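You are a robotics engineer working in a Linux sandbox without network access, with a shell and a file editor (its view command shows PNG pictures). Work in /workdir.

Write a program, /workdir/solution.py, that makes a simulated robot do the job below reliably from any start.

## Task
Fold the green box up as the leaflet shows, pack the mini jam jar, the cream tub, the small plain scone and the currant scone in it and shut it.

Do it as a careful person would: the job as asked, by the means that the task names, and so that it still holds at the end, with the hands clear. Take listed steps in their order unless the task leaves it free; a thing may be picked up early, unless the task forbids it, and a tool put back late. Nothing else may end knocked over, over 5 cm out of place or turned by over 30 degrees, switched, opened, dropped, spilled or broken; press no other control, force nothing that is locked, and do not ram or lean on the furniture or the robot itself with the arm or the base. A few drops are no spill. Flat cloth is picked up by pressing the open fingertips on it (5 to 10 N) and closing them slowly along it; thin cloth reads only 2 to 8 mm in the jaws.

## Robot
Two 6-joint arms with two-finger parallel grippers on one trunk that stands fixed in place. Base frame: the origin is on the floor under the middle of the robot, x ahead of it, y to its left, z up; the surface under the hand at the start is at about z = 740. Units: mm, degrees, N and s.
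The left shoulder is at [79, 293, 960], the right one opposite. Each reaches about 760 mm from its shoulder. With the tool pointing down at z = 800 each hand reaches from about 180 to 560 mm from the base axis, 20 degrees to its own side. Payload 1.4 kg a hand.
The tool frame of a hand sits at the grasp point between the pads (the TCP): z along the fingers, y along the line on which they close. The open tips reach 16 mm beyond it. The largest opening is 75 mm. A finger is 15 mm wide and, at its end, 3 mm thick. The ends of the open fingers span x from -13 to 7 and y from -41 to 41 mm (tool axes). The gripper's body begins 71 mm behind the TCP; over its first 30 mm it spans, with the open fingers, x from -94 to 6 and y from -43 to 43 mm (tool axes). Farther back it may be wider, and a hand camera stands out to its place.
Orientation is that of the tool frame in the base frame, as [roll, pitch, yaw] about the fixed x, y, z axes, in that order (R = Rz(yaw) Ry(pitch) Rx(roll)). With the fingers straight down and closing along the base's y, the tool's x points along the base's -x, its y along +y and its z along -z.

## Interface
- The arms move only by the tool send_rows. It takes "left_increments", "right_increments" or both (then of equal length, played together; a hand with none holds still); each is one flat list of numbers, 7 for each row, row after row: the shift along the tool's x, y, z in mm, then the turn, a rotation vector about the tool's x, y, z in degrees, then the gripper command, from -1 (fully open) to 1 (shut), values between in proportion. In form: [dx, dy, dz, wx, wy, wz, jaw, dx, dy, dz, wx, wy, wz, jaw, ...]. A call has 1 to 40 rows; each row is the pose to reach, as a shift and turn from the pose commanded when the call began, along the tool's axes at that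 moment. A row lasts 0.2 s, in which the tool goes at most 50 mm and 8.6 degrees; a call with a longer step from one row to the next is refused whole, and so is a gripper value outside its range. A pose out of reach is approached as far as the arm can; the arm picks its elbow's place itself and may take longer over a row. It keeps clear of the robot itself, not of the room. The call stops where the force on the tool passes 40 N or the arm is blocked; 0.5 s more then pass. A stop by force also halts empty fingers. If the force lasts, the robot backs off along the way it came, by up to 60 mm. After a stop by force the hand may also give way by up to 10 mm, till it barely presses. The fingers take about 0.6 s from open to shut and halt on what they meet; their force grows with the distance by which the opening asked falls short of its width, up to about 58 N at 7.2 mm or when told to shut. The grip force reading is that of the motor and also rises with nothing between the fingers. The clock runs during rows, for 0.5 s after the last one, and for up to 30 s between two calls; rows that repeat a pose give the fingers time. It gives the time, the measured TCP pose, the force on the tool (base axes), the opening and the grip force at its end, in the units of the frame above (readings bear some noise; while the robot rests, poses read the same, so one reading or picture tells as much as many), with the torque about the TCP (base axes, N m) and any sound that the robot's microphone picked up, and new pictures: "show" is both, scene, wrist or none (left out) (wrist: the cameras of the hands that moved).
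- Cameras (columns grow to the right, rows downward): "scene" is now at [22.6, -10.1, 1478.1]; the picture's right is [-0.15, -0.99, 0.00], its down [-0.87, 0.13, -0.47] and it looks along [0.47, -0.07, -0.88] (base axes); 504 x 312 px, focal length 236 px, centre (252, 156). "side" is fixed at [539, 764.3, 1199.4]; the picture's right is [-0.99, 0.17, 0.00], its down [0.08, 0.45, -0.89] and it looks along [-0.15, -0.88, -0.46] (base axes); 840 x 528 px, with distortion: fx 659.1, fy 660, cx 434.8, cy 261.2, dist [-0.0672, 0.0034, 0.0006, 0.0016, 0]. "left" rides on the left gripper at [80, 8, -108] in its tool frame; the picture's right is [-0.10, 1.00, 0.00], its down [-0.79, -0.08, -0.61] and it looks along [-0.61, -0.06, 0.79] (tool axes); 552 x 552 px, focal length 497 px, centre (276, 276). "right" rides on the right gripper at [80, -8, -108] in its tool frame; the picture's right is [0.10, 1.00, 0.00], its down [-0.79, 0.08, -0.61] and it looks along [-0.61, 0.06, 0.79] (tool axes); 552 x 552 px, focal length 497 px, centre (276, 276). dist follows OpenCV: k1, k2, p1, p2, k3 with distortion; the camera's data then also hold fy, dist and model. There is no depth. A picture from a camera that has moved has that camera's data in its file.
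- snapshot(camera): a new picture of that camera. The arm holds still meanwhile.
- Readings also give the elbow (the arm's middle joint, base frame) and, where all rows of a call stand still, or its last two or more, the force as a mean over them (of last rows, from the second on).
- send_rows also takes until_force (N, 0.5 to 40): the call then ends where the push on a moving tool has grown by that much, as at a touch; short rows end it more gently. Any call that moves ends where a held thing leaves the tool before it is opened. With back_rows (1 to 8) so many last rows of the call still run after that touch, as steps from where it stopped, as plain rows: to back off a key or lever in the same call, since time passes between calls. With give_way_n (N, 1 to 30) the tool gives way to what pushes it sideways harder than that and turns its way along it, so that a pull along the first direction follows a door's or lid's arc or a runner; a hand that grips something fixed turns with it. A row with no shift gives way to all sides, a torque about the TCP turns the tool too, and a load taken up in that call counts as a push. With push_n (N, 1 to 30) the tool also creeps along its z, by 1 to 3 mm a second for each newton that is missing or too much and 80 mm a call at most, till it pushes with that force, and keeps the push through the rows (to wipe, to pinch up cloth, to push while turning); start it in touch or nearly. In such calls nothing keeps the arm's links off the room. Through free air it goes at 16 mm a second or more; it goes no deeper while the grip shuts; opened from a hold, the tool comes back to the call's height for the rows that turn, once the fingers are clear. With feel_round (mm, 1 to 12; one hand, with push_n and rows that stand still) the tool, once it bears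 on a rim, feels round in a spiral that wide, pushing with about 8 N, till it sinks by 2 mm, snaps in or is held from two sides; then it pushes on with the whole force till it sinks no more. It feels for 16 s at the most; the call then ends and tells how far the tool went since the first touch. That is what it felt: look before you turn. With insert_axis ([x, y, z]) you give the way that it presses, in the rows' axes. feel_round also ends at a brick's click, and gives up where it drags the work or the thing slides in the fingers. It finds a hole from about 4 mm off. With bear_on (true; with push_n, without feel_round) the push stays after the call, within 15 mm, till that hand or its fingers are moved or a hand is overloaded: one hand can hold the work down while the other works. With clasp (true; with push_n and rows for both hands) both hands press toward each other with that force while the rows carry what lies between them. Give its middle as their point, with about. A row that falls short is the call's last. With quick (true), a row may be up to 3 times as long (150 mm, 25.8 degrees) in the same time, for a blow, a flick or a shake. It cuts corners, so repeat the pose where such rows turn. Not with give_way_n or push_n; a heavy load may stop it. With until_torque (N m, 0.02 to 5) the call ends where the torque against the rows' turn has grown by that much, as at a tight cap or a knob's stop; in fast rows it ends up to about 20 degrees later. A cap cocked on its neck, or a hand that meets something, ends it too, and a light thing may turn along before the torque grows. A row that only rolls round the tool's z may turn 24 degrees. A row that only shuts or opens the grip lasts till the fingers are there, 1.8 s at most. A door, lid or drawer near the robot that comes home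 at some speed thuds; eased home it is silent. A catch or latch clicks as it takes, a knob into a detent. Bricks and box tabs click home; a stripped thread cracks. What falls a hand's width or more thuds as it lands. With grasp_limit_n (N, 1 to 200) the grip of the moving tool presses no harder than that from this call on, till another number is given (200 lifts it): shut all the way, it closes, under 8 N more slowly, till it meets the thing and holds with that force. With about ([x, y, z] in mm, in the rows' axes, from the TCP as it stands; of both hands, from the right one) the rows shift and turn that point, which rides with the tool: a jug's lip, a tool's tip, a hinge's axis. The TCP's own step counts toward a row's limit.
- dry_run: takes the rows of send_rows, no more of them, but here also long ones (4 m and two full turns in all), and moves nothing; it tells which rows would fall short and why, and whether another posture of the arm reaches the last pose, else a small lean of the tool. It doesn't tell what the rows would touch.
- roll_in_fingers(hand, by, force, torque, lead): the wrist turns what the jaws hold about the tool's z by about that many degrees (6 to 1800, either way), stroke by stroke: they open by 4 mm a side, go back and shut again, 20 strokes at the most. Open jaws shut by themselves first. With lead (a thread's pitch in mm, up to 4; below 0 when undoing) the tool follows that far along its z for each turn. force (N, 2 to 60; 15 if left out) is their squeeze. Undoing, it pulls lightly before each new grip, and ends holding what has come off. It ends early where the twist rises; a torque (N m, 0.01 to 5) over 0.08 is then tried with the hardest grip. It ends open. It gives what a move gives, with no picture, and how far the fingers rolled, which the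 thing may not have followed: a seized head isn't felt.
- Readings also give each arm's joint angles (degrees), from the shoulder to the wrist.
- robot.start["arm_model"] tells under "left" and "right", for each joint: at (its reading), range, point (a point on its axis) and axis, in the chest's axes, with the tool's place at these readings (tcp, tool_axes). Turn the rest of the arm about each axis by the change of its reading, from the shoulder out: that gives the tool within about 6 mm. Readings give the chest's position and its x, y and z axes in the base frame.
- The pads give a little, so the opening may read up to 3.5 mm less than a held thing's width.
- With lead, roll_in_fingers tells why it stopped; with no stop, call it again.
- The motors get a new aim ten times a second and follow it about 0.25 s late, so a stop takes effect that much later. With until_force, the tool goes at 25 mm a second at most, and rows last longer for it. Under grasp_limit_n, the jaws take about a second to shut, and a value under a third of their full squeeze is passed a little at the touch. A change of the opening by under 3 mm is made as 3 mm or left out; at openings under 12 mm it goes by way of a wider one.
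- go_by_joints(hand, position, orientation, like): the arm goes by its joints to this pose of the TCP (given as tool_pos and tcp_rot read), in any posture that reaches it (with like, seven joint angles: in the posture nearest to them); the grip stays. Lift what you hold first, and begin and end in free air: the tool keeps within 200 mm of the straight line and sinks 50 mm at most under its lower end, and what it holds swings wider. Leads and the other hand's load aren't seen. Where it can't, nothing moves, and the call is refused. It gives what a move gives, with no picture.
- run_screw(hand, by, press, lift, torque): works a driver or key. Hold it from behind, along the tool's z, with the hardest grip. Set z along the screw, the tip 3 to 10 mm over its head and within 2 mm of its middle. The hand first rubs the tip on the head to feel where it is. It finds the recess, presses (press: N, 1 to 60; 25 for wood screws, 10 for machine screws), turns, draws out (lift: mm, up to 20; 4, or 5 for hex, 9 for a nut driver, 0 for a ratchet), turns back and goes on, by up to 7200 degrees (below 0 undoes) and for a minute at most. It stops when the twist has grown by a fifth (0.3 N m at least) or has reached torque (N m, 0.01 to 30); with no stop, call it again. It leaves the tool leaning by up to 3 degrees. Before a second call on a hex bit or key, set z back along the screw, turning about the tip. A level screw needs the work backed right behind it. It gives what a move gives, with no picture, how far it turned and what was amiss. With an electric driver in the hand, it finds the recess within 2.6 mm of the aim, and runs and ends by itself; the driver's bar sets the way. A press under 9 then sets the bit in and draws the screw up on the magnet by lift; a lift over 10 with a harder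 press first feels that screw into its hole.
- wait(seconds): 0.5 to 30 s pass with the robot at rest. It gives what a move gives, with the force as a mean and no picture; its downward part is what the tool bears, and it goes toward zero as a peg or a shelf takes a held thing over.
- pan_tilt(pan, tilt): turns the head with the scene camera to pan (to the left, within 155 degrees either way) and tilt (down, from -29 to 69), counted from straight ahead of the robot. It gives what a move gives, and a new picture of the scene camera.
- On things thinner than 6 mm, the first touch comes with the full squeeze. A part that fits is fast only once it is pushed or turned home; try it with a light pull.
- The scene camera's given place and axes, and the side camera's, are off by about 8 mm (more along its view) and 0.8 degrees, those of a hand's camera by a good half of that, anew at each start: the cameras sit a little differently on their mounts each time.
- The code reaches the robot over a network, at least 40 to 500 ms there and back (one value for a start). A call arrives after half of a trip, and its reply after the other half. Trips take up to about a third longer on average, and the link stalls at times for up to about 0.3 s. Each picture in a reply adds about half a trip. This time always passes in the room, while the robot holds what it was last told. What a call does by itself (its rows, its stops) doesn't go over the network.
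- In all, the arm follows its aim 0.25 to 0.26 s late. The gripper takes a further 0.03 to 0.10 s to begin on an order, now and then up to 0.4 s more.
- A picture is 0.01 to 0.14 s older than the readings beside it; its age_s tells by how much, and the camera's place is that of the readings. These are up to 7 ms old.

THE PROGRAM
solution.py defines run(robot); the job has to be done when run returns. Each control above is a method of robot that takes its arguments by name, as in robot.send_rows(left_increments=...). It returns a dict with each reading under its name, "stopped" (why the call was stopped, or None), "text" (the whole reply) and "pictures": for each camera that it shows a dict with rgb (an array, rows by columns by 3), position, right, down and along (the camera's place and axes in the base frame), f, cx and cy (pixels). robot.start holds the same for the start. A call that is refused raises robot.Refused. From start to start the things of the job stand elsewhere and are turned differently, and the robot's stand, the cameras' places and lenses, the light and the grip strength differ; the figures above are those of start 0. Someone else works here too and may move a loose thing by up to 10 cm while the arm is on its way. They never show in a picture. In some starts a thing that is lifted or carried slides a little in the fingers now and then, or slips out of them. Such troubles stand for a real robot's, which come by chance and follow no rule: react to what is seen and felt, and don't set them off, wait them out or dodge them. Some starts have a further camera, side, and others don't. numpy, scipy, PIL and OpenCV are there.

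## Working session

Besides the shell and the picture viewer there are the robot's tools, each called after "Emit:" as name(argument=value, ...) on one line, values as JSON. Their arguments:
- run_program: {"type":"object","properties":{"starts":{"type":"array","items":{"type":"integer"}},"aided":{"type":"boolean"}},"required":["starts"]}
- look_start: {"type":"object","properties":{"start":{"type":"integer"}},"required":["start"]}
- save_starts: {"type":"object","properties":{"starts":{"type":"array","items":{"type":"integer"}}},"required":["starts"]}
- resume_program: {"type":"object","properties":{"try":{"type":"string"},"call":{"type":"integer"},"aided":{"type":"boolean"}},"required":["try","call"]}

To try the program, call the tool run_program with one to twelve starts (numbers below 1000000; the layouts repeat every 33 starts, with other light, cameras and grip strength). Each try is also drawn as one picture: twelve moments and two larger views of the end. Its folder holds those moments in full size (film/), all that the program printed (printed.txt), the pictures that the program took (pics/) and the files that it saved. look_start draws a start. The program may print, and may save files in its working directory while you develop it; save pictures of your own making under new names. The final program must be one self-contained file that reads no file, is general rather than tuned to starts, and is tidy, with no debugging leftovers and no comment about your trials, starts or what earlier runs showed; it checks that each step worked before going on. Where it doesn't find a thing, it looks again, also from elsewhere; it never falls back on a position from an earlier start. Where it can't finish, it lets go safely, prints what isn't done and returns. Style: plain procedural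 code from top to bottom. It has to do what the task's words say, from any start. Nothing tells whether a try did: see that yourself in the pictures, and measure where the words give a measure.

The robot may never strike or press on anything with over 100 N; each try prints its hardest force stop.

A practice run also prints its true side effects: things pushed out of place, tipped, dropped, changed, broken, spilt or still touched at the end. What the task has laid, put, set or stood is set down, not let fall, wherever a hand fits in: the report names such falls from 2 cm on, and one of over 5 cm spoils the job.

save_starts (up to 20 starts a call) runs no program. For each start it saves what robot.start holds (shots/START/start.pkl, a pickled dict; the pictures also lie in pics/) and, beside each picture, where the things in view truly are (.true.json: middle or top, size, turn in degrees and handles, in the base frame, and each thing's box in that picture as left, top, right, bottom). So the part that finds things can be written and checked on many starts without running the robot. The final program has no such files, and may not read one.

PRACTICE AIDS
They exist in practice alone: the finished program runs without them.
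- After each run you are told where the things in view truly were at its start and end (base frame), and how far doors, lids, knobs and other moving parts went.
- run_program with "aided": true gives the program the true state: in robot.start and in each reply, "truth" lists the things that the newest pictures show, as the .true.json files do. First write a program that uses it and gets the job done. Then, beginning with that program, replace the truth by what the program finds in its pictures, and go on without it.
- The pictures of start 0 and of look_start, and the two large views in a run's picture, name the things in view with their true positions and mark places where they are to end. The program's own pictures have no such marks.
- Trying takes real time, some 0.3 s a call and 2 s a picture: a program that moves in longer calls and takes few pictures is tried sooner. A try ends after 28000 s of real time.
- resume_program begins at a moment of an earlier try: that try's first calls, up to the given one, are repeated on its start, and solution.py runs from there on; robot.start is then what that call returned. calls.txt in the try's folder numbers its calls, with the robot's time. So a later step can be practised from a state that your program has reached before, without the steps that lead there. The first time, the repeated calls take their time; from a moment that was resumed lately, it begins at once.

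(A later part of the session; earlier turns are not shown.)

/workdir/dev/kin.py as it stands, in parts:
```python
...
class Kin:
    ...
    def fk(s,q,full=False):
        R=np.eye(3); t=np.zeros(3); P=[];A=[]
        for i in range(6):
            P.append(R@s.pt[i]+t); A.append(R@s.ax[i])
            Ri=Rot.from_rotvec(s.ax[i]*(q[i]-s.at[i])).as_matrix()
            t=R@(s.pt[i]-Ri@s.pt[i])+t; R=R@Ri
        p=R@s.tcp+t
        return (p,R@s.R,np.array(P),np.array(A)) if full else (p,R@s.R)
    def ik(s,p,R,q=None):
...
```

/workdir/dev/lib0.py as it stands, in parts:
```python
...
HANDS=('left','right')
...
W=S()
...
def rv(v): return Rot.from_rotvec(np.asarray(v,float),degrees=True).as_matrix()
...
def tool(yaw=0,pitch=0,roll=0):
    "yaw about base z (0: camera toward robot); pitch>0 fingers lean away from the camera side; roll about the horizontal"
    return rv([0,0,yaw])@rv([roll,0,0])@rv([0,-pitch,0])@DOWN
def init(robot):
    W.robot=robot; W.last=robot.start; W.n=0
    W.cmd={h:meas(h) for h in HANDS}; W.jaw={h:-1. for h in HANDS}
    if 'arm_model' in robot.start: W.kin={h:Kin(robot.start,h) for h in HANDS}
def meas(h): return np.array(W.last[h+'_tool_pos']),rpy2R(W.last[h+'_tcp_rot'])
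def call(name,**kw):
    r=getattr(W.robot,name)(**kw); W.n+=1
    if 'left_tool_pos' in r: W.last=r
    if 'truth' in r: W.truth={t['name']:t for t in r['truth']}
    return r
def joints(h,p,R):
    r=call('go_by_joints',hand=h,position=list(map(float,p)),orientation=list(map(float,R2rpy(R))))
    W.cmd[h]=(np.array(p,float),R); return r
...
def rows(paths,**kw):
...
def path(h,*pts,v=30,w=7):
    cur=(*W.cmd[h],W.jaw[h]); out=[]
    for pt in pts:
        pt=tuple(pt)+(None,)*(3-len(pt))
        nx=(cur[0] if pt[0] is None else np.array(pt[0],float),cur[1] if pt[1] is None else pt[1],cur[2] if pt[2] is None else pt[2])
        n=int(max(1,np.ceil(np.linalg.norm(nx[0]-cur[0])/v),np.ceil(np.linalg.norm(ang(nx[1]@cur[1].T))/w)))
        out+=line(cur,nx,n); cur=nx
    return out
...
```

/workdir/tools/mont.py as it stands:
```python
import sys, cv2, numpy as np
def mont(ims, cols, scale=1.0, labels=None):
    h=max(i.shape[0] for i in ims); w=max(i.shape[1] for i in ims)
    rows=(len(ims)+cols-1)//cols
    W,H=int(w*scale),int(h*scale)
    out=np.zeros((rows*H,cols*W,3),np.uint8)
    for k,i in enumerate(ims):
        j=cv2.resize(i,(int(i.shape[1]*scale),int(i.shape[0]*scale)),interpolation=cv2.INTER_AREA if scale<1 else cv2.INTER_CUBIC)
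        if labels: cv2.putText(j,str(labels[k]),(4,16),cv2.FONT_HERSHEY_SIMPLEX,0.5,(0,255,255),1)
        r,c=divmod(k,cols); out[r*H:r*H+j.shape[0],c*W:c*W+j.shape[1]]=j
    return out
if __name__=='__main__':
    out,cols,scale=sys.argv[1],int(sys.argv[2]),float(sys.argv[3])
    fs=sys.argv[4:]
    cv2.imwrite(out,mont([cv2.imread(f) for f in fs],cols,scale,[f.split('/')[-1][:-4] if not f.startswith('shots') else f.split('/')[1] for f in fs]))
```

Emit:
run_program(starts=[25], aided=true)

```text
start 25: the program ran to its end; ended at 37 s after 37 calls; force stops 0; side effects: tea box is still touched; tea jam is still touched; picture: runs/007_start25/film.png
truly, at the start (base frame, mm): green box middle [390.0, 30.0, 741.0], turned -89.0 degrees; mini jam jar middle [422.0, -294.0, 761.0], turned -10.0 degrees; green box inside top [394.0, 30.0, 743.0], turned -89.0 degrees; cream tub middle [518.0, -263.0, 757.0], turned -53.0 degrees; small plain scone middle [592.0, 225.0, 758.0], turned 76.0 degrees; currant scone middle [330.0, 327.0, 758.0], turned 57.0 degrees; green box left wall top middle [388.0, 203.0, 741.0], turned to 0.0 degrees (shut 90.0, open 0.0); green box left outer wall middle [388.0, 167.0, 741.0], turned to 0.0 degrees (shut 90.0, open 0.0); green box left inner wall middle [387.0, 239.0, 741.0], turned to 0.0 degrees (shut 90.0, open 0.0); green box left front ear middle [295.0, 156.0, 741.0], turned to -0.0 degrees (shut 90.0, open 0.0); green box left back ear middle [481.0, 159.0, 741.0], turned to 0.0 degrees (shut 90.0, open 0.0); green box front wall middle [295.0, 29.0, 741.0], turned to 0.0 degrees (shut 90.0, open 0.0); green box right front ear middle [298.0, -98.0, 741.0], turned to -0.0 degrees (shut 90.0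, open 0.0); striped candy cane middle [349.0, 434.0, 786.0], turned -90.0 degrees; green box back wall middle [484.0, 31.0, 741.0], turned to -0.0 degrees (shut 90.0, open 0.0); gingerbread chimney middle [449.0, 437.0, 784.0], turned -90.0 degrees
truly, at the end (base frame, mm): green box middle [390.0, 30.0, 741.0], turned -89.0 degrees; mini jam jar middle [422.0, -263.0, 761.0], turned -5.0 degrees; green box inside top [394.0, 30.0, 743.0], turned -89.0 degrees; cream tub middle [518.0, -263.0, 757.0], turned -53.0 degrees; small plain scone middle [592.0, 225.0, 758.0], turned 76.0 degrees; currant scone middle [330.0, 327.0, 758.0], turned 57.0 degrees; green box right inner wall middle [392.0, -179.0, 741.0], turned to -0.0 degrees (shut 90.0, open 0.0); green box right wall top middle [392.0, -143.0, 741.0], turned to -0.0 degrees (shut 90.0, open 0.0); green box left outer wall middle [388.0, 167.0, 741.0], turned to 0.0 degrees (shut 90.0, open 0.0); green box right outer wall middle [391.0, -106.0, 741.0], turned to 0.0 degrees (shut 90.0, open 0.0); green box back wall middle [484.0, 31.0, 741.0], turned to 0.0 degrees (shut 90.0, open 0.0); green box left back ear middle [481.0, 159.0, 741.0], turned to 0.0 degrees (shut 90.0, open 0.0); green box left wall top middle [388.0, 203.0, 741.0], turned to -0.0 degrees (shut 90.0, open 0.0); green box front wall middle [295.0, 29.0, 741.0], turned to 0.0 degrees (shut 90.0, open 0.0); green box left front ear middle [295.0, 156.0, 741.0], turned to 0.0 degrees (shut 90.0, open 0.0); green box right back ear middle [484.0, -96.0, 742.0], turned to 0.0 degrees (shut 90.0, open 0.0)
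truly, parts that move: green box left wall top turns from 90 (shut) to 0 (open) degrees: 0 at the start, 0 to 0 on the way, -0 at the end; green box left outer wall turns from 90 (shut) to 0 (open) degrees: 0 at the start, 0 to 0 on the way, 0 at the end; green box left inner wall turns from 90 (shut) to 0 (open) degrees: 0 at the start, 0 to 0 on the way, -0 at the end; green box left front ear turns from 90 (shut) to 0 (open) degrees: -0 at the start, -0 to -0 on the way, 0 at the end; green box left back ear turns from 90 (shut) to 0 (open) degrees: 0 at the start, 0 to 0 on the way, 0 at the end; green box front wall turns from 90 (shut) to 0 (open) degrees: 0 at the start, 0 to 0 on the way, 0 at the end; green box right front ear turns from 90 (shut) to 0 (open) degrees: -0 at the start, -0 to -0 on the way, -0 at the end; green box back wall turns from 90 (shut) to 0 (open) degrees: -0 at the start, -0 to -0 on the way, 0 at the end
```

```bash
cd /workdir; grep -v -e '^right_' -e '^chest' -e '^head' -e elbow -e '_joint' -e moment runs/007_start25/log.txt | cut -c1-330;  python3 tools/mont.py view/a.png 4 0.6 $(ls runs/007_start25/pics/*_{left,right}.png | sort | tail -n +3) $(ls runs/007_start25/pics/*_side.png | tail -2)
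```

```text
#3 t3.6  l p [391.4  87.  796.8] err [ 1.4 -3.   6.8] rerr [-0.5 -0.6  0.1] F [3.4, -2.0, 0.8] gap 0.0
#4 t4.8 775 l p [391.6  87.6 781.5] err [ 1.6 -2.4  6.5] rerr [-0.5 -0.5  0.2] F [0.3, 0.9, 1.2] gap 0.0
[0.4, -0.23, 1.56]
#5 t6.0 770 l p [391.7  87.6 776.7] err [ 1.7 -2.4  6.7] rerr [-0.5 -0.6  0.1] F [0.3, 0.1, 1.6] gap 0.0
[0.5, 0.15, 1.76]
#6 t7.2 765 l p [391.7  87.6 771.3] err [ 1.7 -2.4  6.3] rerr [-0.5 -0.6  0.1] F [-0.1, -0.3, 1.7] gap 0.0
[-0.26, 0.19, 1.47]
#7 t8.4 760 l p [392.2  87.2 766.8] err [ 2.2 -2.8  6.8] rerr [-0.5 -0.7  0.1] F [0.3, -0.7, 1.1] gap 0.0
[0.48, -0.28, 1.83]
#8 t9.7 755 l p [392.1  87.5 761.7] err [ 2.1 -2.5  6.7] rerr [-0.5 -0.6  0.1] F [-0.3, -0.2, 1.3] gap 0.0
[-0.31, 0.35, 1.53]
#9 t10.9 750 l p [392.3  87.  759.6] err [ 2.3 -3.   9.6] rerr [-0.5 -0.7  0.1] F [-0.2, 0.6, 3.9] gap 0.0
[-0.38, 0.52, 4.83]
#10 t12.1 745 l p [392.5  87.3 759.4] err [ 2.5 -2.7 14.4] rerr [-0.5 -0.7  0.1] F [-0.7, -0.7, 6.3] gap 0.0
[-0.77, 0.17, 5.91]
#11 t13.3 740 l p [392.4  87.3 759.1] err [ 2.4 -2.7 19.1] rerr [-0.5 -0.7  0.1] F [-2.2, 0.9, 7.6] gap 0.0
[-1.92, 0.52, 8.63]
#12 t14.5 750 l p [392.5  87.3 759.6] err [ 2.5 -2.7  9.6] rerr [-0.5 -0.7  0.1] F [-1.1, 0.4, 4.7] gap 0.0
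[0.09, -0.59, 4.44]
#13 t15.7 760 l p [392.1  87.7 760.3] err [ 2.1 -2.3  0.3] rerr [-0.4 -0.6  0.1] F [0.5, -1.3, 0.4] gap 0.0
[0.75, -1.04, 0.04]
#14 t16.9 770 l p [387.2  91.6 762.2] err [-2.8  1.6 -7.8] rerr [0.5 0.7 0.1] F [1.9, -0.4, -2.5] gap 0.0
[1.26, -1.2, -1.59]
#15 t18.1 780 l p [385.8  92.9 771.4] err [-4.2  2.9 -8.6] rerr [0.6 0.9 0.1] F [0.0, -0.3, -1.3] gap 0.0
[-0.9, -0.09, -1.85]
STOP stopped in row 11 (left hand): the force on the tool changed by as much as was asked; the commanded pose now lies on the row's line, as far along as the tool got
clock: 21.0
left_tool_pos: [392.2, 86.3, 760.3]
left_tcp_rot: [179.7, 0.8, 119.9]
left_force: [2.2, -2.7, 0.1]
left_finger_gap: 0.0
left_grasp_force: 30.1
left joints allow a turn about the tool's z of: [90.0, -150.0]
stopped in row 11 (left hand): the force on the tool changed by as much as was asked; the commanded pose now lies on the row's line, as far along as the tool got
#16 t21.0  l p [392.2  86.3 760.3] err [0. 0. 0.] rerr [0. 0. 0.] F [2.2, -2.7, 0.1] gap 0.0
#17 t22.2  l p [392.1  86.3 760.2] err [-0.1  0.  -0.1] rerr [0.1 0.  0.1] F [-0.1, -0.2, 0.0] gap 0.0
clock: 23.7
left_tool_pos: [392.1, 86.3, 759.2]
left_tcp_rot: [179.7, 0.7, 120.0]
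left_force: [-1.1, 0.6, 6.8]
left_mean force: [-0.75, 0.58, 4.34]
left_still pressing with: 8
left_finger_gap: 0.0
left_grasp_force: 30.6
left joints allow a turn about the tool's z of: [90.0, -150.0]
#18 t23.7  l p [392.1  86.3 759.2] err [-0.1  0.  -1.1] rerr [0.1 0.  0.1] F [-1.1, 0.6, 6.8] gap 0.0
#20  TRUTH {'left outer wall': 0.0, 'back wall': 0.0, 'left back ear': 0.0, 'left wall top': -0.0, 'front wall': 0.0, 'left front ear': 0.0, 'left inner wall': -0.0, 'left lid wing': 0.0, 'lid': -0.0, 'right outer wall': 0.0} [([390.0, 30.0, 741.0], -89.0, 0)]
[[-1.   0.   0. ]
 [ 0.   0.7  0.7]
 [ 0.   0.7 -0.7]] (array([-0.1,  0.7,  1.8,  0.7,  0.8, -0.2]), np.float64(0.00011658444466954418), array([140.8,  75.9,  72.6,  45.4,  43.5, 107.8]))
#22 t26.7  r p [ 394.5 -237.2  784.6] err [ 2.5 -2.2  4.6] rerr [-0.4 -0.8  0.1] F [0.4, -0.3, 2.0] gap 0.0
STOP stopped in row 11 (right hand): the force on the tool changed by as much as was asked; the commanded pose now lies on the row's line, as far along as the tool got
#24 t29.6  r p [ 392.2 -234.7  763.1] err [0. 0. 0.] rerr [0. 0. 0.] F [1.6, 0.4, -1.2] gap 0.0
#27 t31.1 -225 r p [ 394.7 -228.6  762. ] err [ 2.7 -3.6  1.9] rerr [-0.1 -0.1 -0.6] F [3.1, -3.0, 2.2] gap 0.0
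#28  TRUTH {'right inner wall': -0.0, 'left outer wall': 0.0, 'right wall top': -0.0, 'back wall': 0.0, 'left back ear': 0.0, 'left wall top': -0.0, 'front wall': 0.0, 'left front ear': 0.0, 'right outer wall': 0.0, 'left inner wall': -0.0} [([390.0, 30.0, 741.0], -89.0, 0)]
#29 t32.4 -215 r p [ 395.5 -218.7  761.1] err [ 3.5 -3.7  1. ] rerr [-0.3 -0.5 -0.3] F [1.2, -1.8, 0.3] gap 0.0
#30  TRUTH {'right inner wall': -0.0, 'left outer wall': 0.0, 'right wall top': -0.0, 'back wall': 0.0, 'left back ear': 0.0, 'left wall top': -0.0, 'right outer wall': -0.0, 'front wall': 0.0, 'left front ear': 0.0, 'left inner wall': -0.0} [([390.0, 30.0, 741.0], -89.0, 0)]
#31 t33.8 -205 r p [ 396.8 -208.7  760.5] err [ 4.8 -3.7  0.4] rerr [-0.3 -0.8 -0.3] F [2.1, -1.2, 0.2] gap 0.0
#32  TRUTH {'right inner wall': -0.0, 'right wall top': -0.0, 'left outer wall': 0.0, 'right outer wall': -0.0, 'back wall': 0.0, 'left back ear': 0.0, 'left wall top': -0.0, 'front wall': 0.0, 'left front ear': 0.0, 'right back ear': 0.0} [([390.0, 30.0, 741.0], -89.0, 0)]
#33 t35.1 -195 r p [ 397.2 -199.6  760.4] err [ 5.2 -4.6  0.3] rerr [-0.4 -0.9 -0.5] F [3.1, -2.7, 1.3] gap 0.0
#34  TRUTH {'right inner wall': -0.0, 'right wall top': -0.0, 'left outer wall': 0.0, 'right outer wall': 0.0, 'back wall': 0.0, 'left back ear': 0.0, 'left wall top': -0.0, 'front wall': 0.0, 'left front ear': 0.0, 'right back ear': 0.0} [([390.0, 30.0, 741.0], -89.0, 0)]
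#35 t36.5 -185 r p [ 396.6 -188.8  760.8] err [ 4.6 -3.8  0.7] rerr [-0.3 -0.6 -0.4] F [2.4, -2.8, 1.8] gap 0.0
#36  TRUTH {'right inner wall': -0.0, 'right wall top': -0.0, 'left outer wall': 0.0, 'right outer wall': 0.0, 'back wall': 0.0, 'left back ear': 0.0, 'left wall top': -0.0, 'front wall': 0.0, 'left front ear': 0.0, 'right back ear': 0.0} [([390.0, 30.0, 741.0], -89.0, 0)]
```

View /workdir/view/a.png

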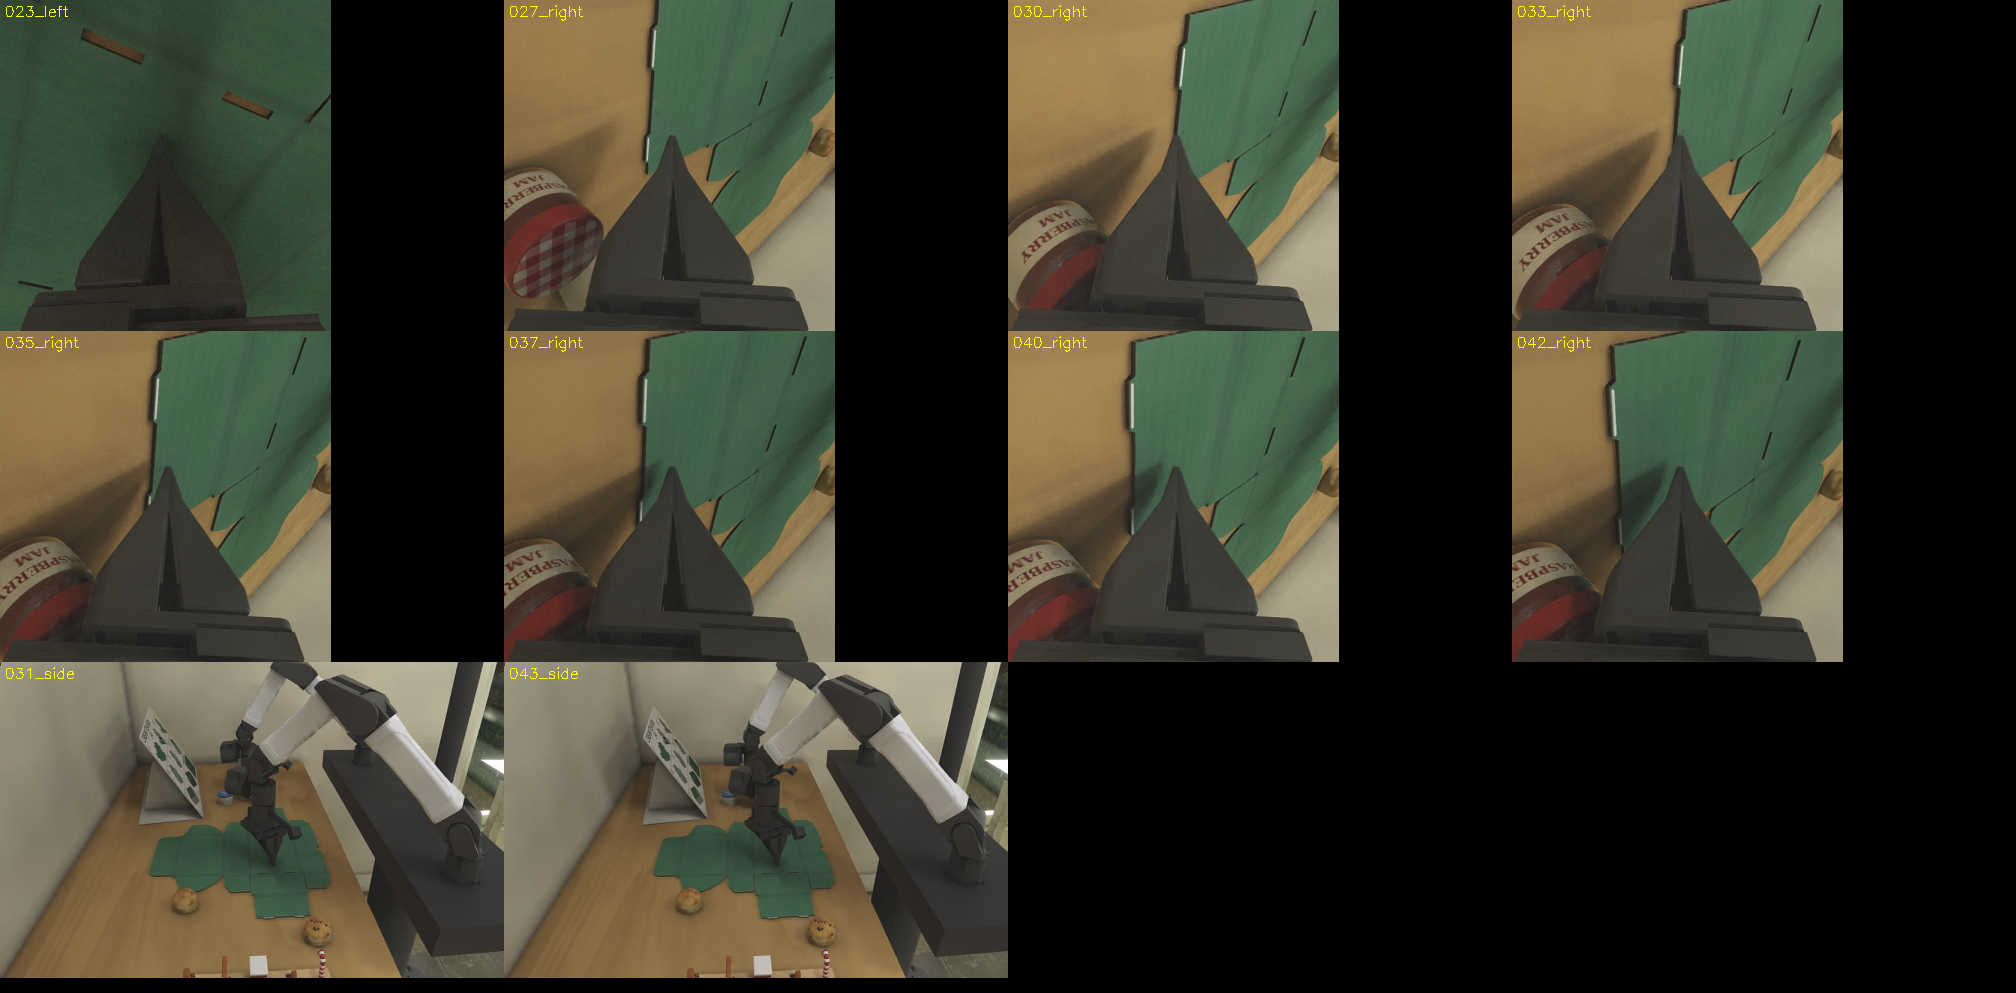

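```bash
cd /workdir; cat > solution.py <<'E'
import sys; sys.path.insert(0,'/workdir/dev')
from lib0 import *
def run(robot):
    init(robot)
    joints('left',[330,250,900],tool(-30)); joints('right',[330,-200,900],tool(30))
    rng=np.random.default_rng(0); D=[]
    P={'left':np.array([380,150,860.]),'right':np.array([380,-150,860.])}
    for k in range(60):
        sc=1 if k%3==0 else 0.2
        paths={}
        for h in HANDS:
            p0,R0=W.cmd[h]
            if k%3==0: p=P[h]+rng.uniform(-1,1,3)*[70,50,40]; R=tool(rng.uniform(-20,20),rng.uniform(0,25),rng.uniform(-20,20))
            else: p=p0+rng.uniform(-12,12,3); R=rv(rng.uniform(-3,3,3))@R0
            paths[h]=path(h,(p,R),v=(30 if k%2 else 8))
        r=rows(paths)
        d={h:(W.cmd[h],meas(h),r[h+'_joint angles'],r[h+'_force']) for h in HANDS}; d['t']=r['clock']
        if k%5==0:
            r=call('wait',seconds=1.5); d['after']={h:(meas(h),r[h+'_joint angles']) for h in HANDS}
        D.append(d)
    pickle.dump((D,robot.start['arm_model']),open('d.pkl','wb'))
E
```

```text
(no output)
```

Emit:
run_program(starts=[2,36])

```text
start 2: the program ran to its end; ended at 134 s after 74 calls; force stops 0; side effects: none; picture: runs/008_start2/film.png
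truly, at the start (base frame, mm): green box middle [388.0, -44.0, 742.0], turned -90.0 degrees; mini jam jar middle [568.0, -282.0, 761.0], turned -25.0 degrees; green box inside top [392.0, -44.0, 743.0], turned -90.0 degrees; cream tub middle [515.0, -431.0, 757.0], turned -10.0 degrees; small plain scone middle [658.0, 192.0, 758.0], turned 87.0 degrees; currant scone middle [363.0, 282.0, 758.0], turned 44.0 degrees; green box right front ear middle [295.0, -171.0, 742.0], turned to -0.0 degrees (shut 90.0, open 0.0); green box left front ear middle [295.0, 84.0, 742.0], turned to -0.0 degrees (shut 90.0, open 0.0); green box right outer wall middle [389.0, -180.0, 742.0], turned to 0.0 degrees (shut 90.0, open 0.0); green box right wall top middle [389.0, -216.0, 742.0], turned to -0.0 degrees (shut 90.0, open 0.0); green box right inner wall middle [389.0, -252.0, 742.0], turned to -0.0 degrees (shut 90.0, open 0.0); green box front wall middle [294.0, -44.0, 742.0], turned to -0.0 degrees (shut 90.0, open 0.0); green box left outer wall middle [388.0, 93.0, 742.0], turned to 0.0 degrees (shut 90.0, open 0.0); green box right back ear middle [482.0, -171.0, 742.0], turned to -0.0 degrees (shut 90.0, open 0.0); green box left wall top middle [388.0, 129.0, 742.0], turned to -0.0 degrees (shut 90.0, open 0.0); green box left inner wall middle [388.0, 165.0, 742.0], turned to -0.0 degrees (shut 90.0, open 0.0)
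truly, at the end (base frame, mm): green box middle [388.0, -44.0, 742.0], turned -90.0 degrees; mini jam jar middle [568.0, -282.0, 761.0], turned -25.0 degrees; green box inside top [392.0, -44.0, 743.0], turned -90.0 degrees; cream tub middle [515.0, -431.0, 757.0], turned -10.0 degrees; small plain scone middle [658.0, 192.0, 758.0], turned 87.0 degrees; currant scone middle [363.0, 282.0, 758.0], turned 44.0 degrees; green box right outer wall middle [389.0, -180.0, 742.0], turned to 0.0 degrees (shut 90.0, open 0.0); green box right front ear middle [295.0, -171.0, 742.0], turned to -0.0 degrees (shut 90.0, open 0.0); green box right wall top middle [389.0, -216.0, 742.0], turned to -0.0 degrees (shut 90.0, open 0.0); green box right inner wall middle [389.0, -252.0, 742.0], turned to -0.0 degrees (shut 90.0, open 0.0); green box left front ear middle [295.0, 84.0, 742.0], turned to -0.0 degrees (shut 90.0, open 0.0); green box left outer wall middle [388.0, 93.0, 742.0], turned to 0.0 degrees (shut 90.0, open 0.0); green box left wall top middle [388.0, 129.0, 742.0], turned to -0.0 degrees (shut 90.0, open 0.0); green box left inner wall middle [388.0, 165.0, 742.0], turned to -0.0 degrees (shut 90.0, open 0.0); green box front wall middle [294.0, -44.0, 742.0], turned to -0.0 degrees (shut 90.0, open 0.0); green box right back ear middle [482.0, -171.0, 742.0], turned to -0.0 degrees (shut 90.0, open 0.0)
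truly, parts that move: green box right front ear turns from 90 (shut) to 0 (open) degrees: -0 at the start, -0 to -0 on the way, -0 at the end; green box left front ear turns from 90 (shut) to 0 (open) degrees: -0 at the start, -0 to -0 on the way, -0 at the end; green box right outer wall turns from 90 (shut) to 0 (open) degrees: 0 at the start, 0 to 0 on the way, 0 at the end; green box right wall top turns from 90 (shut) to 0 (open) degrees: -0 at the start, -0 to -0 on the way, -0 at the end; green box right inner wall turns from 90 (shut) to 0 (open) degrees: -0 at the start, -0 to -0 on the way, -0 at the end; green box front wall turns from 90 (shut) to 0 (open) degrees: -0 at the start, -0 to -0 on the way, -0 at the end; green box left outer wall turns from 90 (shut) to 0 (open) degrees: 0 at the start, 0 to 0 on the way, 0 at the end; green box right back ear turns from 90 (shut) to 0 (open) degrees: -0 at the start, -0 to -0 on the way, -0 at the end

start 36: the program ran to its end; ended at 110 s after 74 calls; force stops 0; side effects: none; picture: runs/008_start36/film.png
truly, at the start (base frame, mm): green box middle [367.0, 187.0, 741.0], turned -85.0 degrees; mini jam jar middle [506.0, -106.0, 761.0], turned -11.0 degrees; green box inside top [371.0, 187.0, 743.0], turned -85.0 degrees; cream tub middle [505.0, -225.0, 757.0], turned -126.0 degrees; small plain scone middle [498.0, 451.0, 758.0], turned -72.0 degrees; currant scone middle [601.0, 431.0, 758.0], turned 138.0 degrees; green box left outer wall middle [356.0, 323.0, 741.0], turned to 0.0 degrees (shut 90.0, open 0.0); green box left wall top middle [353.0, 359.0, 741.0], turned to 0.0 degrees (shut 90.0, open 0.0); green box left front ear middle [264.0, 307.0, 741.0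], turned to -0.0 degrees (shut 90.0, open 0.0); green box left inner wall middle [350.0, 395.0, 741.0], turned to 0.0 degrees (shut 90.0, open 0.0); green box left back ear middle [450.0, 322.0, 741.0], turned to 0.0 degrees (shut 90.0, open 0.0); green box front wall middle [273.0, 180.0, 741.0], turned to 0.0 degrees (shut 90.0, open 0.0); striped candy cane middle [349.0, 534.0, 786.0], turned -90.0 degrees; green box back wall middle [461.0, 195.0, 741.0], turned to -0.0 degrees (shut 90.0, open 0.0); gingerbread chimney middle [449.0, 537.0, 784.0], turned -90.0 degrees; green box left lid wing middle [545.0, 318.0, 741.0], turned to 0.0 degrees (shut 90.0, open 0.0)
truly, at the end (base frame, mm): green box middle [367.0, 187.0, 741.0], turned -85.0 degrees; mini jam jar middle [506.0, -106.0, 761.0], turned -11.0 degrees; green box inside top [371.0, 187.0, 743.0], turned -85.0 degrees; cream tub middle [505.0, -225.0, 757.0], turned -126.0 degrees; small plain scone middle [498.0, 451.0, 758.0], turned -72.0 degrees; currant scone middle [601.0, 431.0, 758.0], turned 138.0 degrees; green box right outer wall middle [378.0, 51.0, 741.0], turned to 0.0 degrees (shut 90.0, open 0.0); green box right front ear middle [284.0, 53.0, 741.0], turned to -0.0 degrees (shut 90.0, open 0.0); green box front wall middle [273.0, 180.0, 741.0], turned to 0.0 degrees (shut 90.0, open 0.0); green box right wall top middle [381.0, 15.0, 741.0], turned to 0.0 degrees (shut 90.0, open 0.0); green box right inner wall middle [384.0, -21.0, 741.0], turned to 0.0 degrees (shut 90.0, open 0.0); green box right back ear middle [470.0, 67.0, 741.0], turned to 0.0 degrees (shut 90.0, open 0.0); green box back wall middle [461.0, 195.0, 741.0], turned to -0.0 degrees (shut 90.0, open 0.0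); green box left front ear middle [264.0, 307.0, 741.0], turned to -0.0 degrees (shut 90.0, open 0.0); green box left outer wall middle [356.0, 323.0, 741.0], turned to 0.0 degrees (shut 90.0, open 0.0); green box right lid wing middle [564.0, 86.0, 741.0], turned to 0.0 degrees (shut 90.0, open 0.0)
truly, parts that move: green box left outer wall turns from 90 (shut) to 0 (open) degrees: 0 at the start, 0 to 0 on the way, 0 at the end; green box left wall top turns from 90 (shut) to 0 (open) degrees: 0 at the start, 0 to 0 on the way, 0 at the end; green box left front ear turns from 90 (shut) to 0 (open) degrees: -0 at the start, -0 to -0 on the way, -0 at the end; green box left inner wall turns from 90 (shut) to 0 (open) degrees: 0 at the start, 0 to 0 on the way, 0 at the end; green box left back ear turns from 90 (shut) to 0 (open) degrees: 0 at the start, 0 to 0 on the way, 0 at the end; green box front wall turns from 90 (shut) to 0 (open) degrees: 0 at the start, 0 to 0 on the way, 0 at the end; green box back wall turns from 90 (shut) to 0 (open) degrees: -0 at the start, -0 to -0 on the way, -0 at the end; green box left lid wing turns from 90 (shut) to 0 (open) degrees: 0 at the start, 0 to 0 on the way, 0 at the end
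```

```bash
cd /workdir; python3 - <<'E'
import sys,pickle,numpy as np
sys.path.insert(0,'dev')
from kin import *
np.set_printoptions(suppress=True,linewidth=200,precision=2)
for run in ('008_start2','008_start36'):
    D,m=pickle.load(open(f'runs/{run}/d.pkl','rb'))
    for h in ('left','right'):
        K=Kin({'arm_model':m},h); Qc=[];Qm=[]
        for d in D:
            Qc.append(K.ik(*d[h][0])[0]); Qm.append(K.ik(*d[h][1])[0])
        Qc=np.degrees(Qc);Qm=np.degrees(Qm); E=Qm-Qc; dq=np.diff(Qm,axis=0)
        print(run,h)
        for name,sel in (('up',dq>0.5),('down',dq<-0.5)):
            print(' ',name,np.array([E[1:,j][sel[:,j]].mean() for j in range(6)]),np.array([E[1:,j][sel[:,j]].std() for j in range(6)]))
        if run[-1]=='2' and h=='left':
            for k in range(1,16): print(Qc[k]-Qc[k-1],dq[k-1],E[k], (np.degrees(K.ik(*D[k]['after'][h][0])[0])-Qm[k]) if 'after' in D[k] else '')
E
```

```text
008_start2 left
  up [-0.26 -0.68 -0.32 -0.47 -0.56 -0.35] [0.13 0.15 0.28 0.21 0.13 0.21]
  down [0.3  0.64 0.78 0.34 0.49 0.37] [0.11 0.38 0.21 0.26 0.16 0.18]
[-0.57  2.2  -5.64  4.31 -2.82  0.5 ] [-0.16  2.04 -5.4   3.64 -1.59  0.78] [ 0.04 -0.87  0.93 -0.54  0.59 -0.28] 
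[ 0.83  1.91 -5.95  7.02  2.11  1.33] [ 0.74  1.92 -5.99  7.21  1.23  1.37] [-0.05 -0.86  0.89 -0.36 -0.29 -0.23] 
[-19.41 -19.22  12.84   3.58 -24.09   0.11] [-19.   -17.96  11.49   3.64 -23.16   0.74] [ 0.36  0.4  -0.46 -0.3   0.64  0.39] 
[-1.96 -0.96 -0.41  3.58 -3.15 -3.97] [-2.18 -0.82  0.09  3.46 -3.53 -4.21] [ 0.13  0.55  0.04 -0.42  0.26  0.15] 
[ 1.72 -0.49  2.95 -3.81  1.4   2.51] [ 1.14 -0.35  2.4  -2.87  0.66  1.97] [-0.45  0.69 -0.51  0.52 -0.48 -0.38] [ 0.2  -0.19  0.16 -0.14  0.23 -0.01]
[12.57  9.78 -3.32  1.44 30.23 10.88] [12.83  8.6  -2.2   0.39 30.13 10.81] [-0.19 -0.49  0.61 -0.52 -0.58 -0.45] 
[ 0.82 -1.22  1.2   0.08  3.61  1.99] [ 0.91 -0.21  0.42  0.17  3.6   2.01] [-0.11  0.51 -0.17 -0.44 -0.59 -0.44] 
[-0.07 -3.17  2.52  0.46  1.55 -2.13] [-0.17 -2.81  2.26  0.52  1.45 -1.52] [-0.21  0.87 -0.43 -0.38 -0.7   0.17] 
[-13.95 -13.73  16.99 -14.18 -48.96 -18.63] [-13.47 -14.51  17.38 -13.44 -47.59 -18.4 ] [ 0.27  0.09 -0.04  0.37  0.67  0.4 ] 
[ 0.95 -2.68 -0.17  1.83  0.52 -0.85] [ 0.27 -2.37  0.2   1.32 -0.07 -1.05] [-0.4   0.41  0.33 -0.15  0.08  0.2 ] [ 0.02 -0.01 -0.02  0.02  0.01  0.02]
[-1.27  3.36 -2.14  0.55 -1.11 -0.19] [-0.78  2.5  -1.72  0.39 -0.91 -0.27] [ 0.08 -0.45  0.74 -0.3   0.29  0.12] 
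[  9.26  24.39 -20.73  12.56  36.98  34.28] [  8.93  24.04 -20.64  12.4   35.98  33.87] [-0.24 -0.81  0.83 -0.46 -0.72 -0.3 ] 
[-0.33 -0.04 -2.66  0.79 -2.16 -0.72] [-0.28  0.18 -2.71  0.72 -1.12 -0.4 ] [-0.2  -0.6   0.78 -0.53  0.32  0.02] 
[ 0.97  2.03 -1.87 -0.28  3.12 -1.12] [ 0.95  2.17 -2.06  0.27  2.22 -0.55] [-0.22 -0.46  0.59  0.02 -0.58  0.59] 
[ -3.32  -2.95   5.31 -21.65 -20.59  -2.98] [ -2.77  -1.57   4.2  -21.31 -19.7   -3.21] [ 0.33  0.92 -0.53  0.36  0.31  0.36] [ 0.01 -0.08  0.11 -0.11  0.05 -0.01]
008_start2 right
  up [-0.31 -0.62 -0.44 -0.41 -0.42 -0.43] [0.13 0.18 0.2  0.24 0.15 0.15]
  down [0.24 0.66 0.64 0.35 0.42 0.45] [0.11 0.4  0.24 0.2  0.14 0.16]
008_start36 left
  up [-0.23 -0.82 -0.34 -0.56 -0.39 -0.36] [0.17 0.2  0.32 0.28 0.16 0.13]
  down [0.25 0.76 0.77 0.42 0.39 0.38] [0.14 0.17 0.37 0.23 0.18 0.19]
008_start36 right
  up [-0.35 -0.73 -0.39 -0.53 -0.48 -0.51] [0.13 0.23 0.26 0.28 0.17 0.18]
  down [0.22 0.67 0.8  0.28 0.44 0.41] [0.11 0.38 0.42 0.29 0.12 0.15]
```

```bash
cd /workdir
cat > dev/lib1.py <<'E'
import numpy as np, pickle, sys, time, os
from scipy.spatial.transform import Rotation as Rot
from kin import Kin
HANDS=('left','right')
class S: pass
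W=S()
LOG=open('log.txt','a')
np.set_printoptions(suppress=True,linewidth=200,precision=1)
def log(*a): print(*a,file=LOG,flush=True)
def rpy2R(a): return Rot.from_euler('xyz',a,degrees=True).as_matrix()
def R2rpy(R): return Rot.from_matrix(R).as_euler('xyz',degrees=True)
def rv(v): return Rot.from_rotvec(np.asarray(v,float),degrees=True).as_matrix()
def ang(R): return Rot.from_matrix(R).as_rotvec(degrees=True)
DOWN=np.diag([-1.,1,-1])
LAG=np.radians([.27,.7,.57,.42,.47,.42]); BIAS=np.radians([0,0,-.2,.05,0,0])
TIP=np.array([2,0,16.])
def tool(yaw=0,pitch=0,roll=0):
    return rv([0,0,yaw])@rv([roll,0,0])@rv([0,-pitch,0])@DOWN
def init(robot,state=None):
    W.robot=robot; W.last=robot.start; W.truth={}
    if state:
        W.__dict__.update(pickle.load(open(state,'rb'))); return
    W.n=0; W.kin={h:Kin(robot.start,h) for h in HANDS}
    W.cmd={h:meas(h) for h in HANDS}; W.jaw={h:-1. for h in HANDS}
    W.des={h:tip(h) for h in HANDS}; W.s={h:np.zeros(6) for h in HANDS}; W.q={h:qm(h) for h in HANDS}
def save(name):
    pickle.dump({k:v for k,v in W.__dict__.items() if k not in('robot','last')},open(name+'.pkl','wb')); log('SAVED',name,'call',W.n)
def meas(h): return np.array(W.last[h+'_tool_pos']),rpy2R(W.last[h+'_tcp_rot'])
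def tip(h):
    p,R=meas(h); return p+R@TIP,R
def qm(h): return W.kin[h].ik(*meas(h),np.radians(np.array(W.last[h+'_joint angles'])[[0,1,3,4,5,6]]))[0]
def call(name,**kw):
    r=getattr(W.robot,name)(**kw); W.n+=1
    if 'left_tool_pos' in r: W.last=r
    if 'truth' in r and r.get('pictures'): W.truth={t['name']:t for t in r['truth']}
    return r
def joints(h,t,R):
    p=np.array(t,float)-R@TIP
    r=call('go_by_joints',hand=h,position=list(map(float,p)),orientation=list(map(float,R2rpy(R))))
    W.cmd[h]=(p,R); W.des[h]=(np.array(t,float),R); W.q[h]=qm(h); return r
def line(a,b,n):
    w=ang(b[1]@a[1].T)
    return [(a[0]+(b[0]-a[0])*k/n,rv(w*k/n)@a[1],b[2]) for k in range(1,n+1)]
def comp(h,path,use=True):
    K=W.kin[h]; q=W.q[h]; s=W.s[h]; out=[]
    for t,R,j in path:
        q1,e,m=K.ik(t-R@TIP,R,q)
        if e>1 or m.min()<2: log('UNREACH',h,t,R2rpy(R),e,m); raise RuntimeError('unreachable')
        s=np.clip(s+(q1-q)/np.radians(0.1),-1,1); q=q1
        out.append((*K.fk(q+BIAS+LAG*s*use),j))
    W.q[h]=q; W.s[h]=s; W.des[h]=path[-1][:2]
    return out
def raw(paths,**kw):
    n=max(map(len,paths.values()))
    for i in range(0,n,40):
        args={}; end={}
        for h,path in paths.items():
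            path=(path+[path[-1]]*n)[:n][i:i+40]; p0,R0=W.cmd[h]
            args[h+'_increments']=[float(x) for p,R,j in path for x in (*(R0.T@(p-p0)),*ang(R0.T@R),j)]
            end[h]=path[-1]
        r=call('send_rows',**args,**kw)
        for h in paths: W.cmd[h]=end[h][:2]; W.jaw[h]=end[h][2]
        if 'short' in r['text']: log('SHORT',r['text'].split('\n')[-1])
        if r['stopped']:
            log('STOP',r['stopped'])
            for h in paths: W.cmd[h]=meas(h); W.des[h]=tip(h); W.q[h]=qm(h)
            break
    return r
def rows(paths,**kw): return raw({h:comp(h,p) for h,p in paths.items()},**kw)
def path(h,*pts,v=30,w=6):
    cur=(*W.des[h],W.jaw[h]); out=[]
    for pt in pts:
        pt=tuple(pt)+(None,)*(3-len(pt))
        nx=(cur[0] if pt[0] is None else np.array(pt[0],float),cur[1] if pt[1] is None else pt[1],cur[2] if pt[2] is None else pt[2])
        n=int(max(1,np.ceil(np.linalg.norm(nx[0]-cur[0])/v),np.ceil(np.linalg.norm(ang(nx[1]@cur[1].T))/w)))
        out+=line(cur,nx,n); cur=nx
    return out
def move(h,*pts,v=30,w=6,**kw): return rows({h:path(h,*pts,v=v,w=w)},**kw)
def snap(c): return call('snapshot',camera=c)['pictures'][c]
def state(h,tag=''):
    p,R=tip(h)
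    log(f'#{W.n} t{W.last["clock"]}',tag,h[0],'tip',p,'err',p-W.des[h][0],'rerr',ang(R@W.des[h][1].T),'F',W.last[h+'_force'],'gap',W.last[h+'_finger_gap'],W.last.get('sound',''))
def short(n): return ''.join(w[0] if w in('left','right') else w[:3].capitalize() for w in n.split()[2:])
def angles(tag=''):
    log(f'#{W.n}',tag,'TRUTH',' '.join(f"{short(n)}={t['now']:.0f}" for n,t in sorted(W.truth.items()) if 'now' in t and abs(t['now'])>0.5),*[(t['centre'],t['yaw'],t['tilt']) for n,t in W.truth.items() if n=='green box'])
E
cat > solution.py <<'E'
import sys; sys.path.insert(0,'/workdir/dev')
from lib1 import *
def run(robot):
    init(robot)
    joints('right',[388,-310,850],tool(0,0,45))
    joints('left',[388,20,850],tool(-60))
    move('left',([388,20,770],None,1),(None,)); state('left')
    move('left',([388,20,725],),v=8); state('left')
    move('right',([388,-305,760],None,1),(None,)); state('right'); snap('right')
    move('right',([388,-305,734],),v=6); state('right'); snap('right')
    save('a')
    for y in (-295,-285,-275,-265,-255):
        move('right',([388,y,734],),v=4); state('right',y); snap('right'); angles()
    for z in (745,755,765):
        move('right',([388,y,z],),v=4); state('right',y); snap('right'); angles()
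    snap('side')
E
```

```text
(no output)
```

Emit:
run_program(starts=[2], aided=true)

```text
start 2: the program ran to its end; ended at 29 s after 25 calls; force stops 0; side effects: tea box is still touched; picture: runs/009_start2/film.png
truly, at the start (base frame, mm): green box middle [388.0, -44.0, 742.0], turned -90.0 degrees; mini jam jar middle [568.0, -282.0, 761.0], turned -25.0 degrees; green box inside top [392.0, -44.0, 743.0], turned -90.0 degrees; cream tub middle [515.0, -431.0, 757.0], turned -10.0 degrees; small plain scone middle [658.0, 192.0, 758.0], turned 87.0 degrees; currant scone middle [363.0, 282.0, 758.0], turned 44.0 degrees; green box right front ear middle [295.0, -171.0, 742.0], turned to -0.0 degrees (shut 90.0, open 0.0); green box left front ear middle [295.0, 84.0, 742.0], turned to -0.0 degrees (shut 90.0, open 0.0); green box right outer wall middle [389.0, -180.0, 742.0], turned to 0.0 degrees (shut 90.0, open 0.0); green box right wall top middle [389.0, -216.0, 742.0], turned to -0.0 degrees (shut 90.0, open 0.0); green box right inner wall middle [389.0, -252.0, 742.0], turned to -0.0 degrees (shut 90.0, open 0.0); green box front wall middle [294.0, -44.0, 742.0], turned to -0.0 degrees (shut 90.0, open 0.0); green box left outer wall middle [388.0, 93.0, 742.0], turned to 0.0 degrees (shut 90.0, open 0.0); green box right back ear middle [482.0, -171.0, 742.0], turned to -0.0 degrees (shut 90.0, open 0.0); green box left wall top middle [388.0, 129.0, 742.0], turned to -0.0 degrees (shut 90.0, open 0.0); green box left inner wall middle [388.0, 165.0, 742.0], turned to -0.0 degrees (shut 90.0, open 0.0)
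truly, at the end (base frame, mm): green box middle [390.0, -36.0, 741.0], turned -90.0 degrees; mini jam jar middle [568.0, -282.0, 761.0], turned -25.0 degrees; green box inside top [394.0, -36.0, 743.0], turned -90.0 degrees; cream tub middle [515.0, -431.0, 757.0], turned -10.0 degrees; small plain scone middle [658.0, 192.0, 758.0], turned 87.0 degrees; currant scone middle [363.0, 282.0, 758.0], turned 44.0 degrees; green box right inner wall middle [389.0, -244.0, 742.0], turned to -0.1 degrees (shut 90.0, open 0.0); green box right wall top middle [389.0, -209.0, 742.0], turned to -0.1 degrees (shut 90.0, open 0.0); green box left outer wall middle [390.0, 101.0, 742.0], turned to 0.0 degrees (shut 90.0, open 0.0); green box right outer wall middle [389.0, -172.0, 742.0], turned to 0.1 degrees (shut 90.0, open 0.0); green box back wall middle [484.0, -36.0, 741.0], turned to 0.0 degrees (shut 90.0, open 0.0); green box front wall middle [295.0, -35.0, 742.0], turned to 0.1 degrees (shut 90.0, open 0.0); green box left back ear middle [483.0, 91.0, 742.0], turned to 0.0 degrees (shut 90.0, open 0.0); green box left front ear middle [297.0, 92.0, 742.0], turned to 0.0 degrees (shut 90.0, open 0.0); green box left wall top middle [390.0, 137.0, 742.0], turned to -0.0 degrees (shut 90.0, open 0.0); green box right front ear middle [296.0, -163.0, 742.0], turned to -0.0 degrees (shut 90.0, open 0.0)
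truly, parts that move: green box right front ear turns from 90 (shut) to 0 (open) degrees: -0 at the start, -0 to -0 on the way, -0 at the end; green box left front ear turns from 90 (shut) to 0 (open) degrees: -0 at the start, -0 to -0 on the way, 0 at the end; green box right outer wall turns from 90 (shut) to 0 (open) degrees: 0 at the start, 0 to 0.1 on the way, 0.1 at the end; green box right wall top turns from 90 (shut) to 0 (open) degrees: -0 at the start, -0.1 to -0 on the way, -0.1 at the end; green box right inner wall turns from 90 (shut) to 0 (open) degrees: -0 at the start, -0.1 to -0 on the way, -0.1 at the end; green box front wall turns from 90 (shut) to 0 (open) degrees: -0 at the start, -0 to 0.1 on the way, 0.1 at the end; green box left outer wall turns from 90 (shut) to 0 (open) degrees: 0 at the start, 0 to 0.1 on the way, 0 at the end; green box right back ear turns from 90 (shut) to 0 (open) degrees: -0 at the start, -0 to -0 on the way, 0 at the end
```

```bash
cd /workdir; cat > tools/last.sh <<'E'
#!/bin/bash
# last.sh [cols scale pattern]: log of the newest run and a montage of its pictures
d=$(ls -dt /workdir/runs/*/ | head -1); echo $d; cut -c1-260 $d/log.txt; tail -5 $d/printed.txt
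if [ -n "$1" ]; then python3 /workdir/tools/mont.py /workdir/view/a.png $1 $2 $(ls $d/pics/*.png | grep -v /000_ | grep -E "$3" | sort | tail -n ${4:-100}); fi
E
chmod +x tools/last.sh; tools/last.sh 5 0.55 right
```

```text
/workdir/runs/009_start2/
#3 t4.5  l tip [389.   19.9 769.7] err [ 1.  -0.1 -0.3] rerr [-0.1 -0.1  0.1] F [-0.9, -0.1, 1.1] gap 0.0 
#4 t6.6  l tip [389.6  19.8 742.3] err [ 1.6 -0.2 17.3] rerr [-0.1 -0.1  0.1] F [-1.1, -0.5, 7.6] gap 0.0 
#5 t8.5  r tip [ 388.4 -305.1  759.6] err [ 0.4 -0.1 -0.4] rerr [-0.1  0.1  0.1] F [0.7, -0.7, 1.8] gap 0.0 
#7 t11.0  r tip [ 390.  -305.4  743.7] err [ 2.  -0.4  9.7] rerr [ 0.2  0.4 -0.2] F [-3.5, 0.6, 5.2] gap 0.0 
SAVED a call 8
#9 t13.1 -295 r tip [ 390.6 -303.7  743.8] err [ 2.6 -8.7  9.8] rerr [-0.3 -0.1 -1.3] F [2.2, -7.1, 3.5] gap 0.0 
#10  TRUTH  ([388.0, -44.0, 741.0], -90.0, 0)
#11 t15.2 -285 r tip [ 392.9 -297.2  743.6] err [  4.9 -12.2   9.6] rerr [-1.  -0.7 -1.3] F [1.1, -6.8, 3.7] gap 0.0 
#12  TRUTH  ([388.0, -44.0, 741.0], -90.0, 0)
#13 t17.3 -275 r tip [ 395.8 -288.   743.3] err [  7.8 -13.    9.3] rerr [-1.2 -1.3 -1.4] F [2.2, -7.0, 5.1] gap 0.0 
#14  TRUTH  ([388.0, -44.0, 741.0], -90.0, 0)
#15 t19.4 -265 r tip [ 397.2 -280.7  743. ] err [  9.2 -15.7   9. ] rerr [-1.3 -1.7 -1.5] F [1.9, -8.1, 4.0] gap 0.0 
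#16  TRUTH  ([388.0, -44.0, 741.0], -90.0, 0)
#17 t21.5 -255 r tip [ 397.8 -279.1  742.5] err [  9.8 -24.1   8.5] rerr [-2.5 -2.  -1.7] F [1.3, -13.5, 7.0] gap 0.0 
#18  TRUTH  ([389.0, -43.0, 741.0], -90.0, 0)
#19 t23.6 -255 r tip [ 396.4 -275.8  743.3] err [  8.4 -20.8  -1.7] rerr [-3.4 -1.9 -0.9] F [2.3, -6.0, 0.1] gap 0.0 
#20  TRUTH  ([389.0, -39.0, 741.0], -90.0, 0)
#21 t25.6 -255 r tip [ 389.2 -256.5  751.8] err [ 1.2 -1.5 -3.2] rerr [-1.1 -0.5  0.6] F [3.1, -1.8, -0.7] gap 0.0 
#22  TRUTH  ([390.0, -36.0, 741.0], -90.0, 0)
#23 t27.7 -255 r tip [ 385.9 -254.8  762.7] err [-2.1  0.2 -2.3] rerr [-0.5  0.5  0.2] F [3.1, -1.6, -3.8] gap 0.0 
#24  TRUTH  ([390.0, -36.0, 741.0], -90.0, 0)
```

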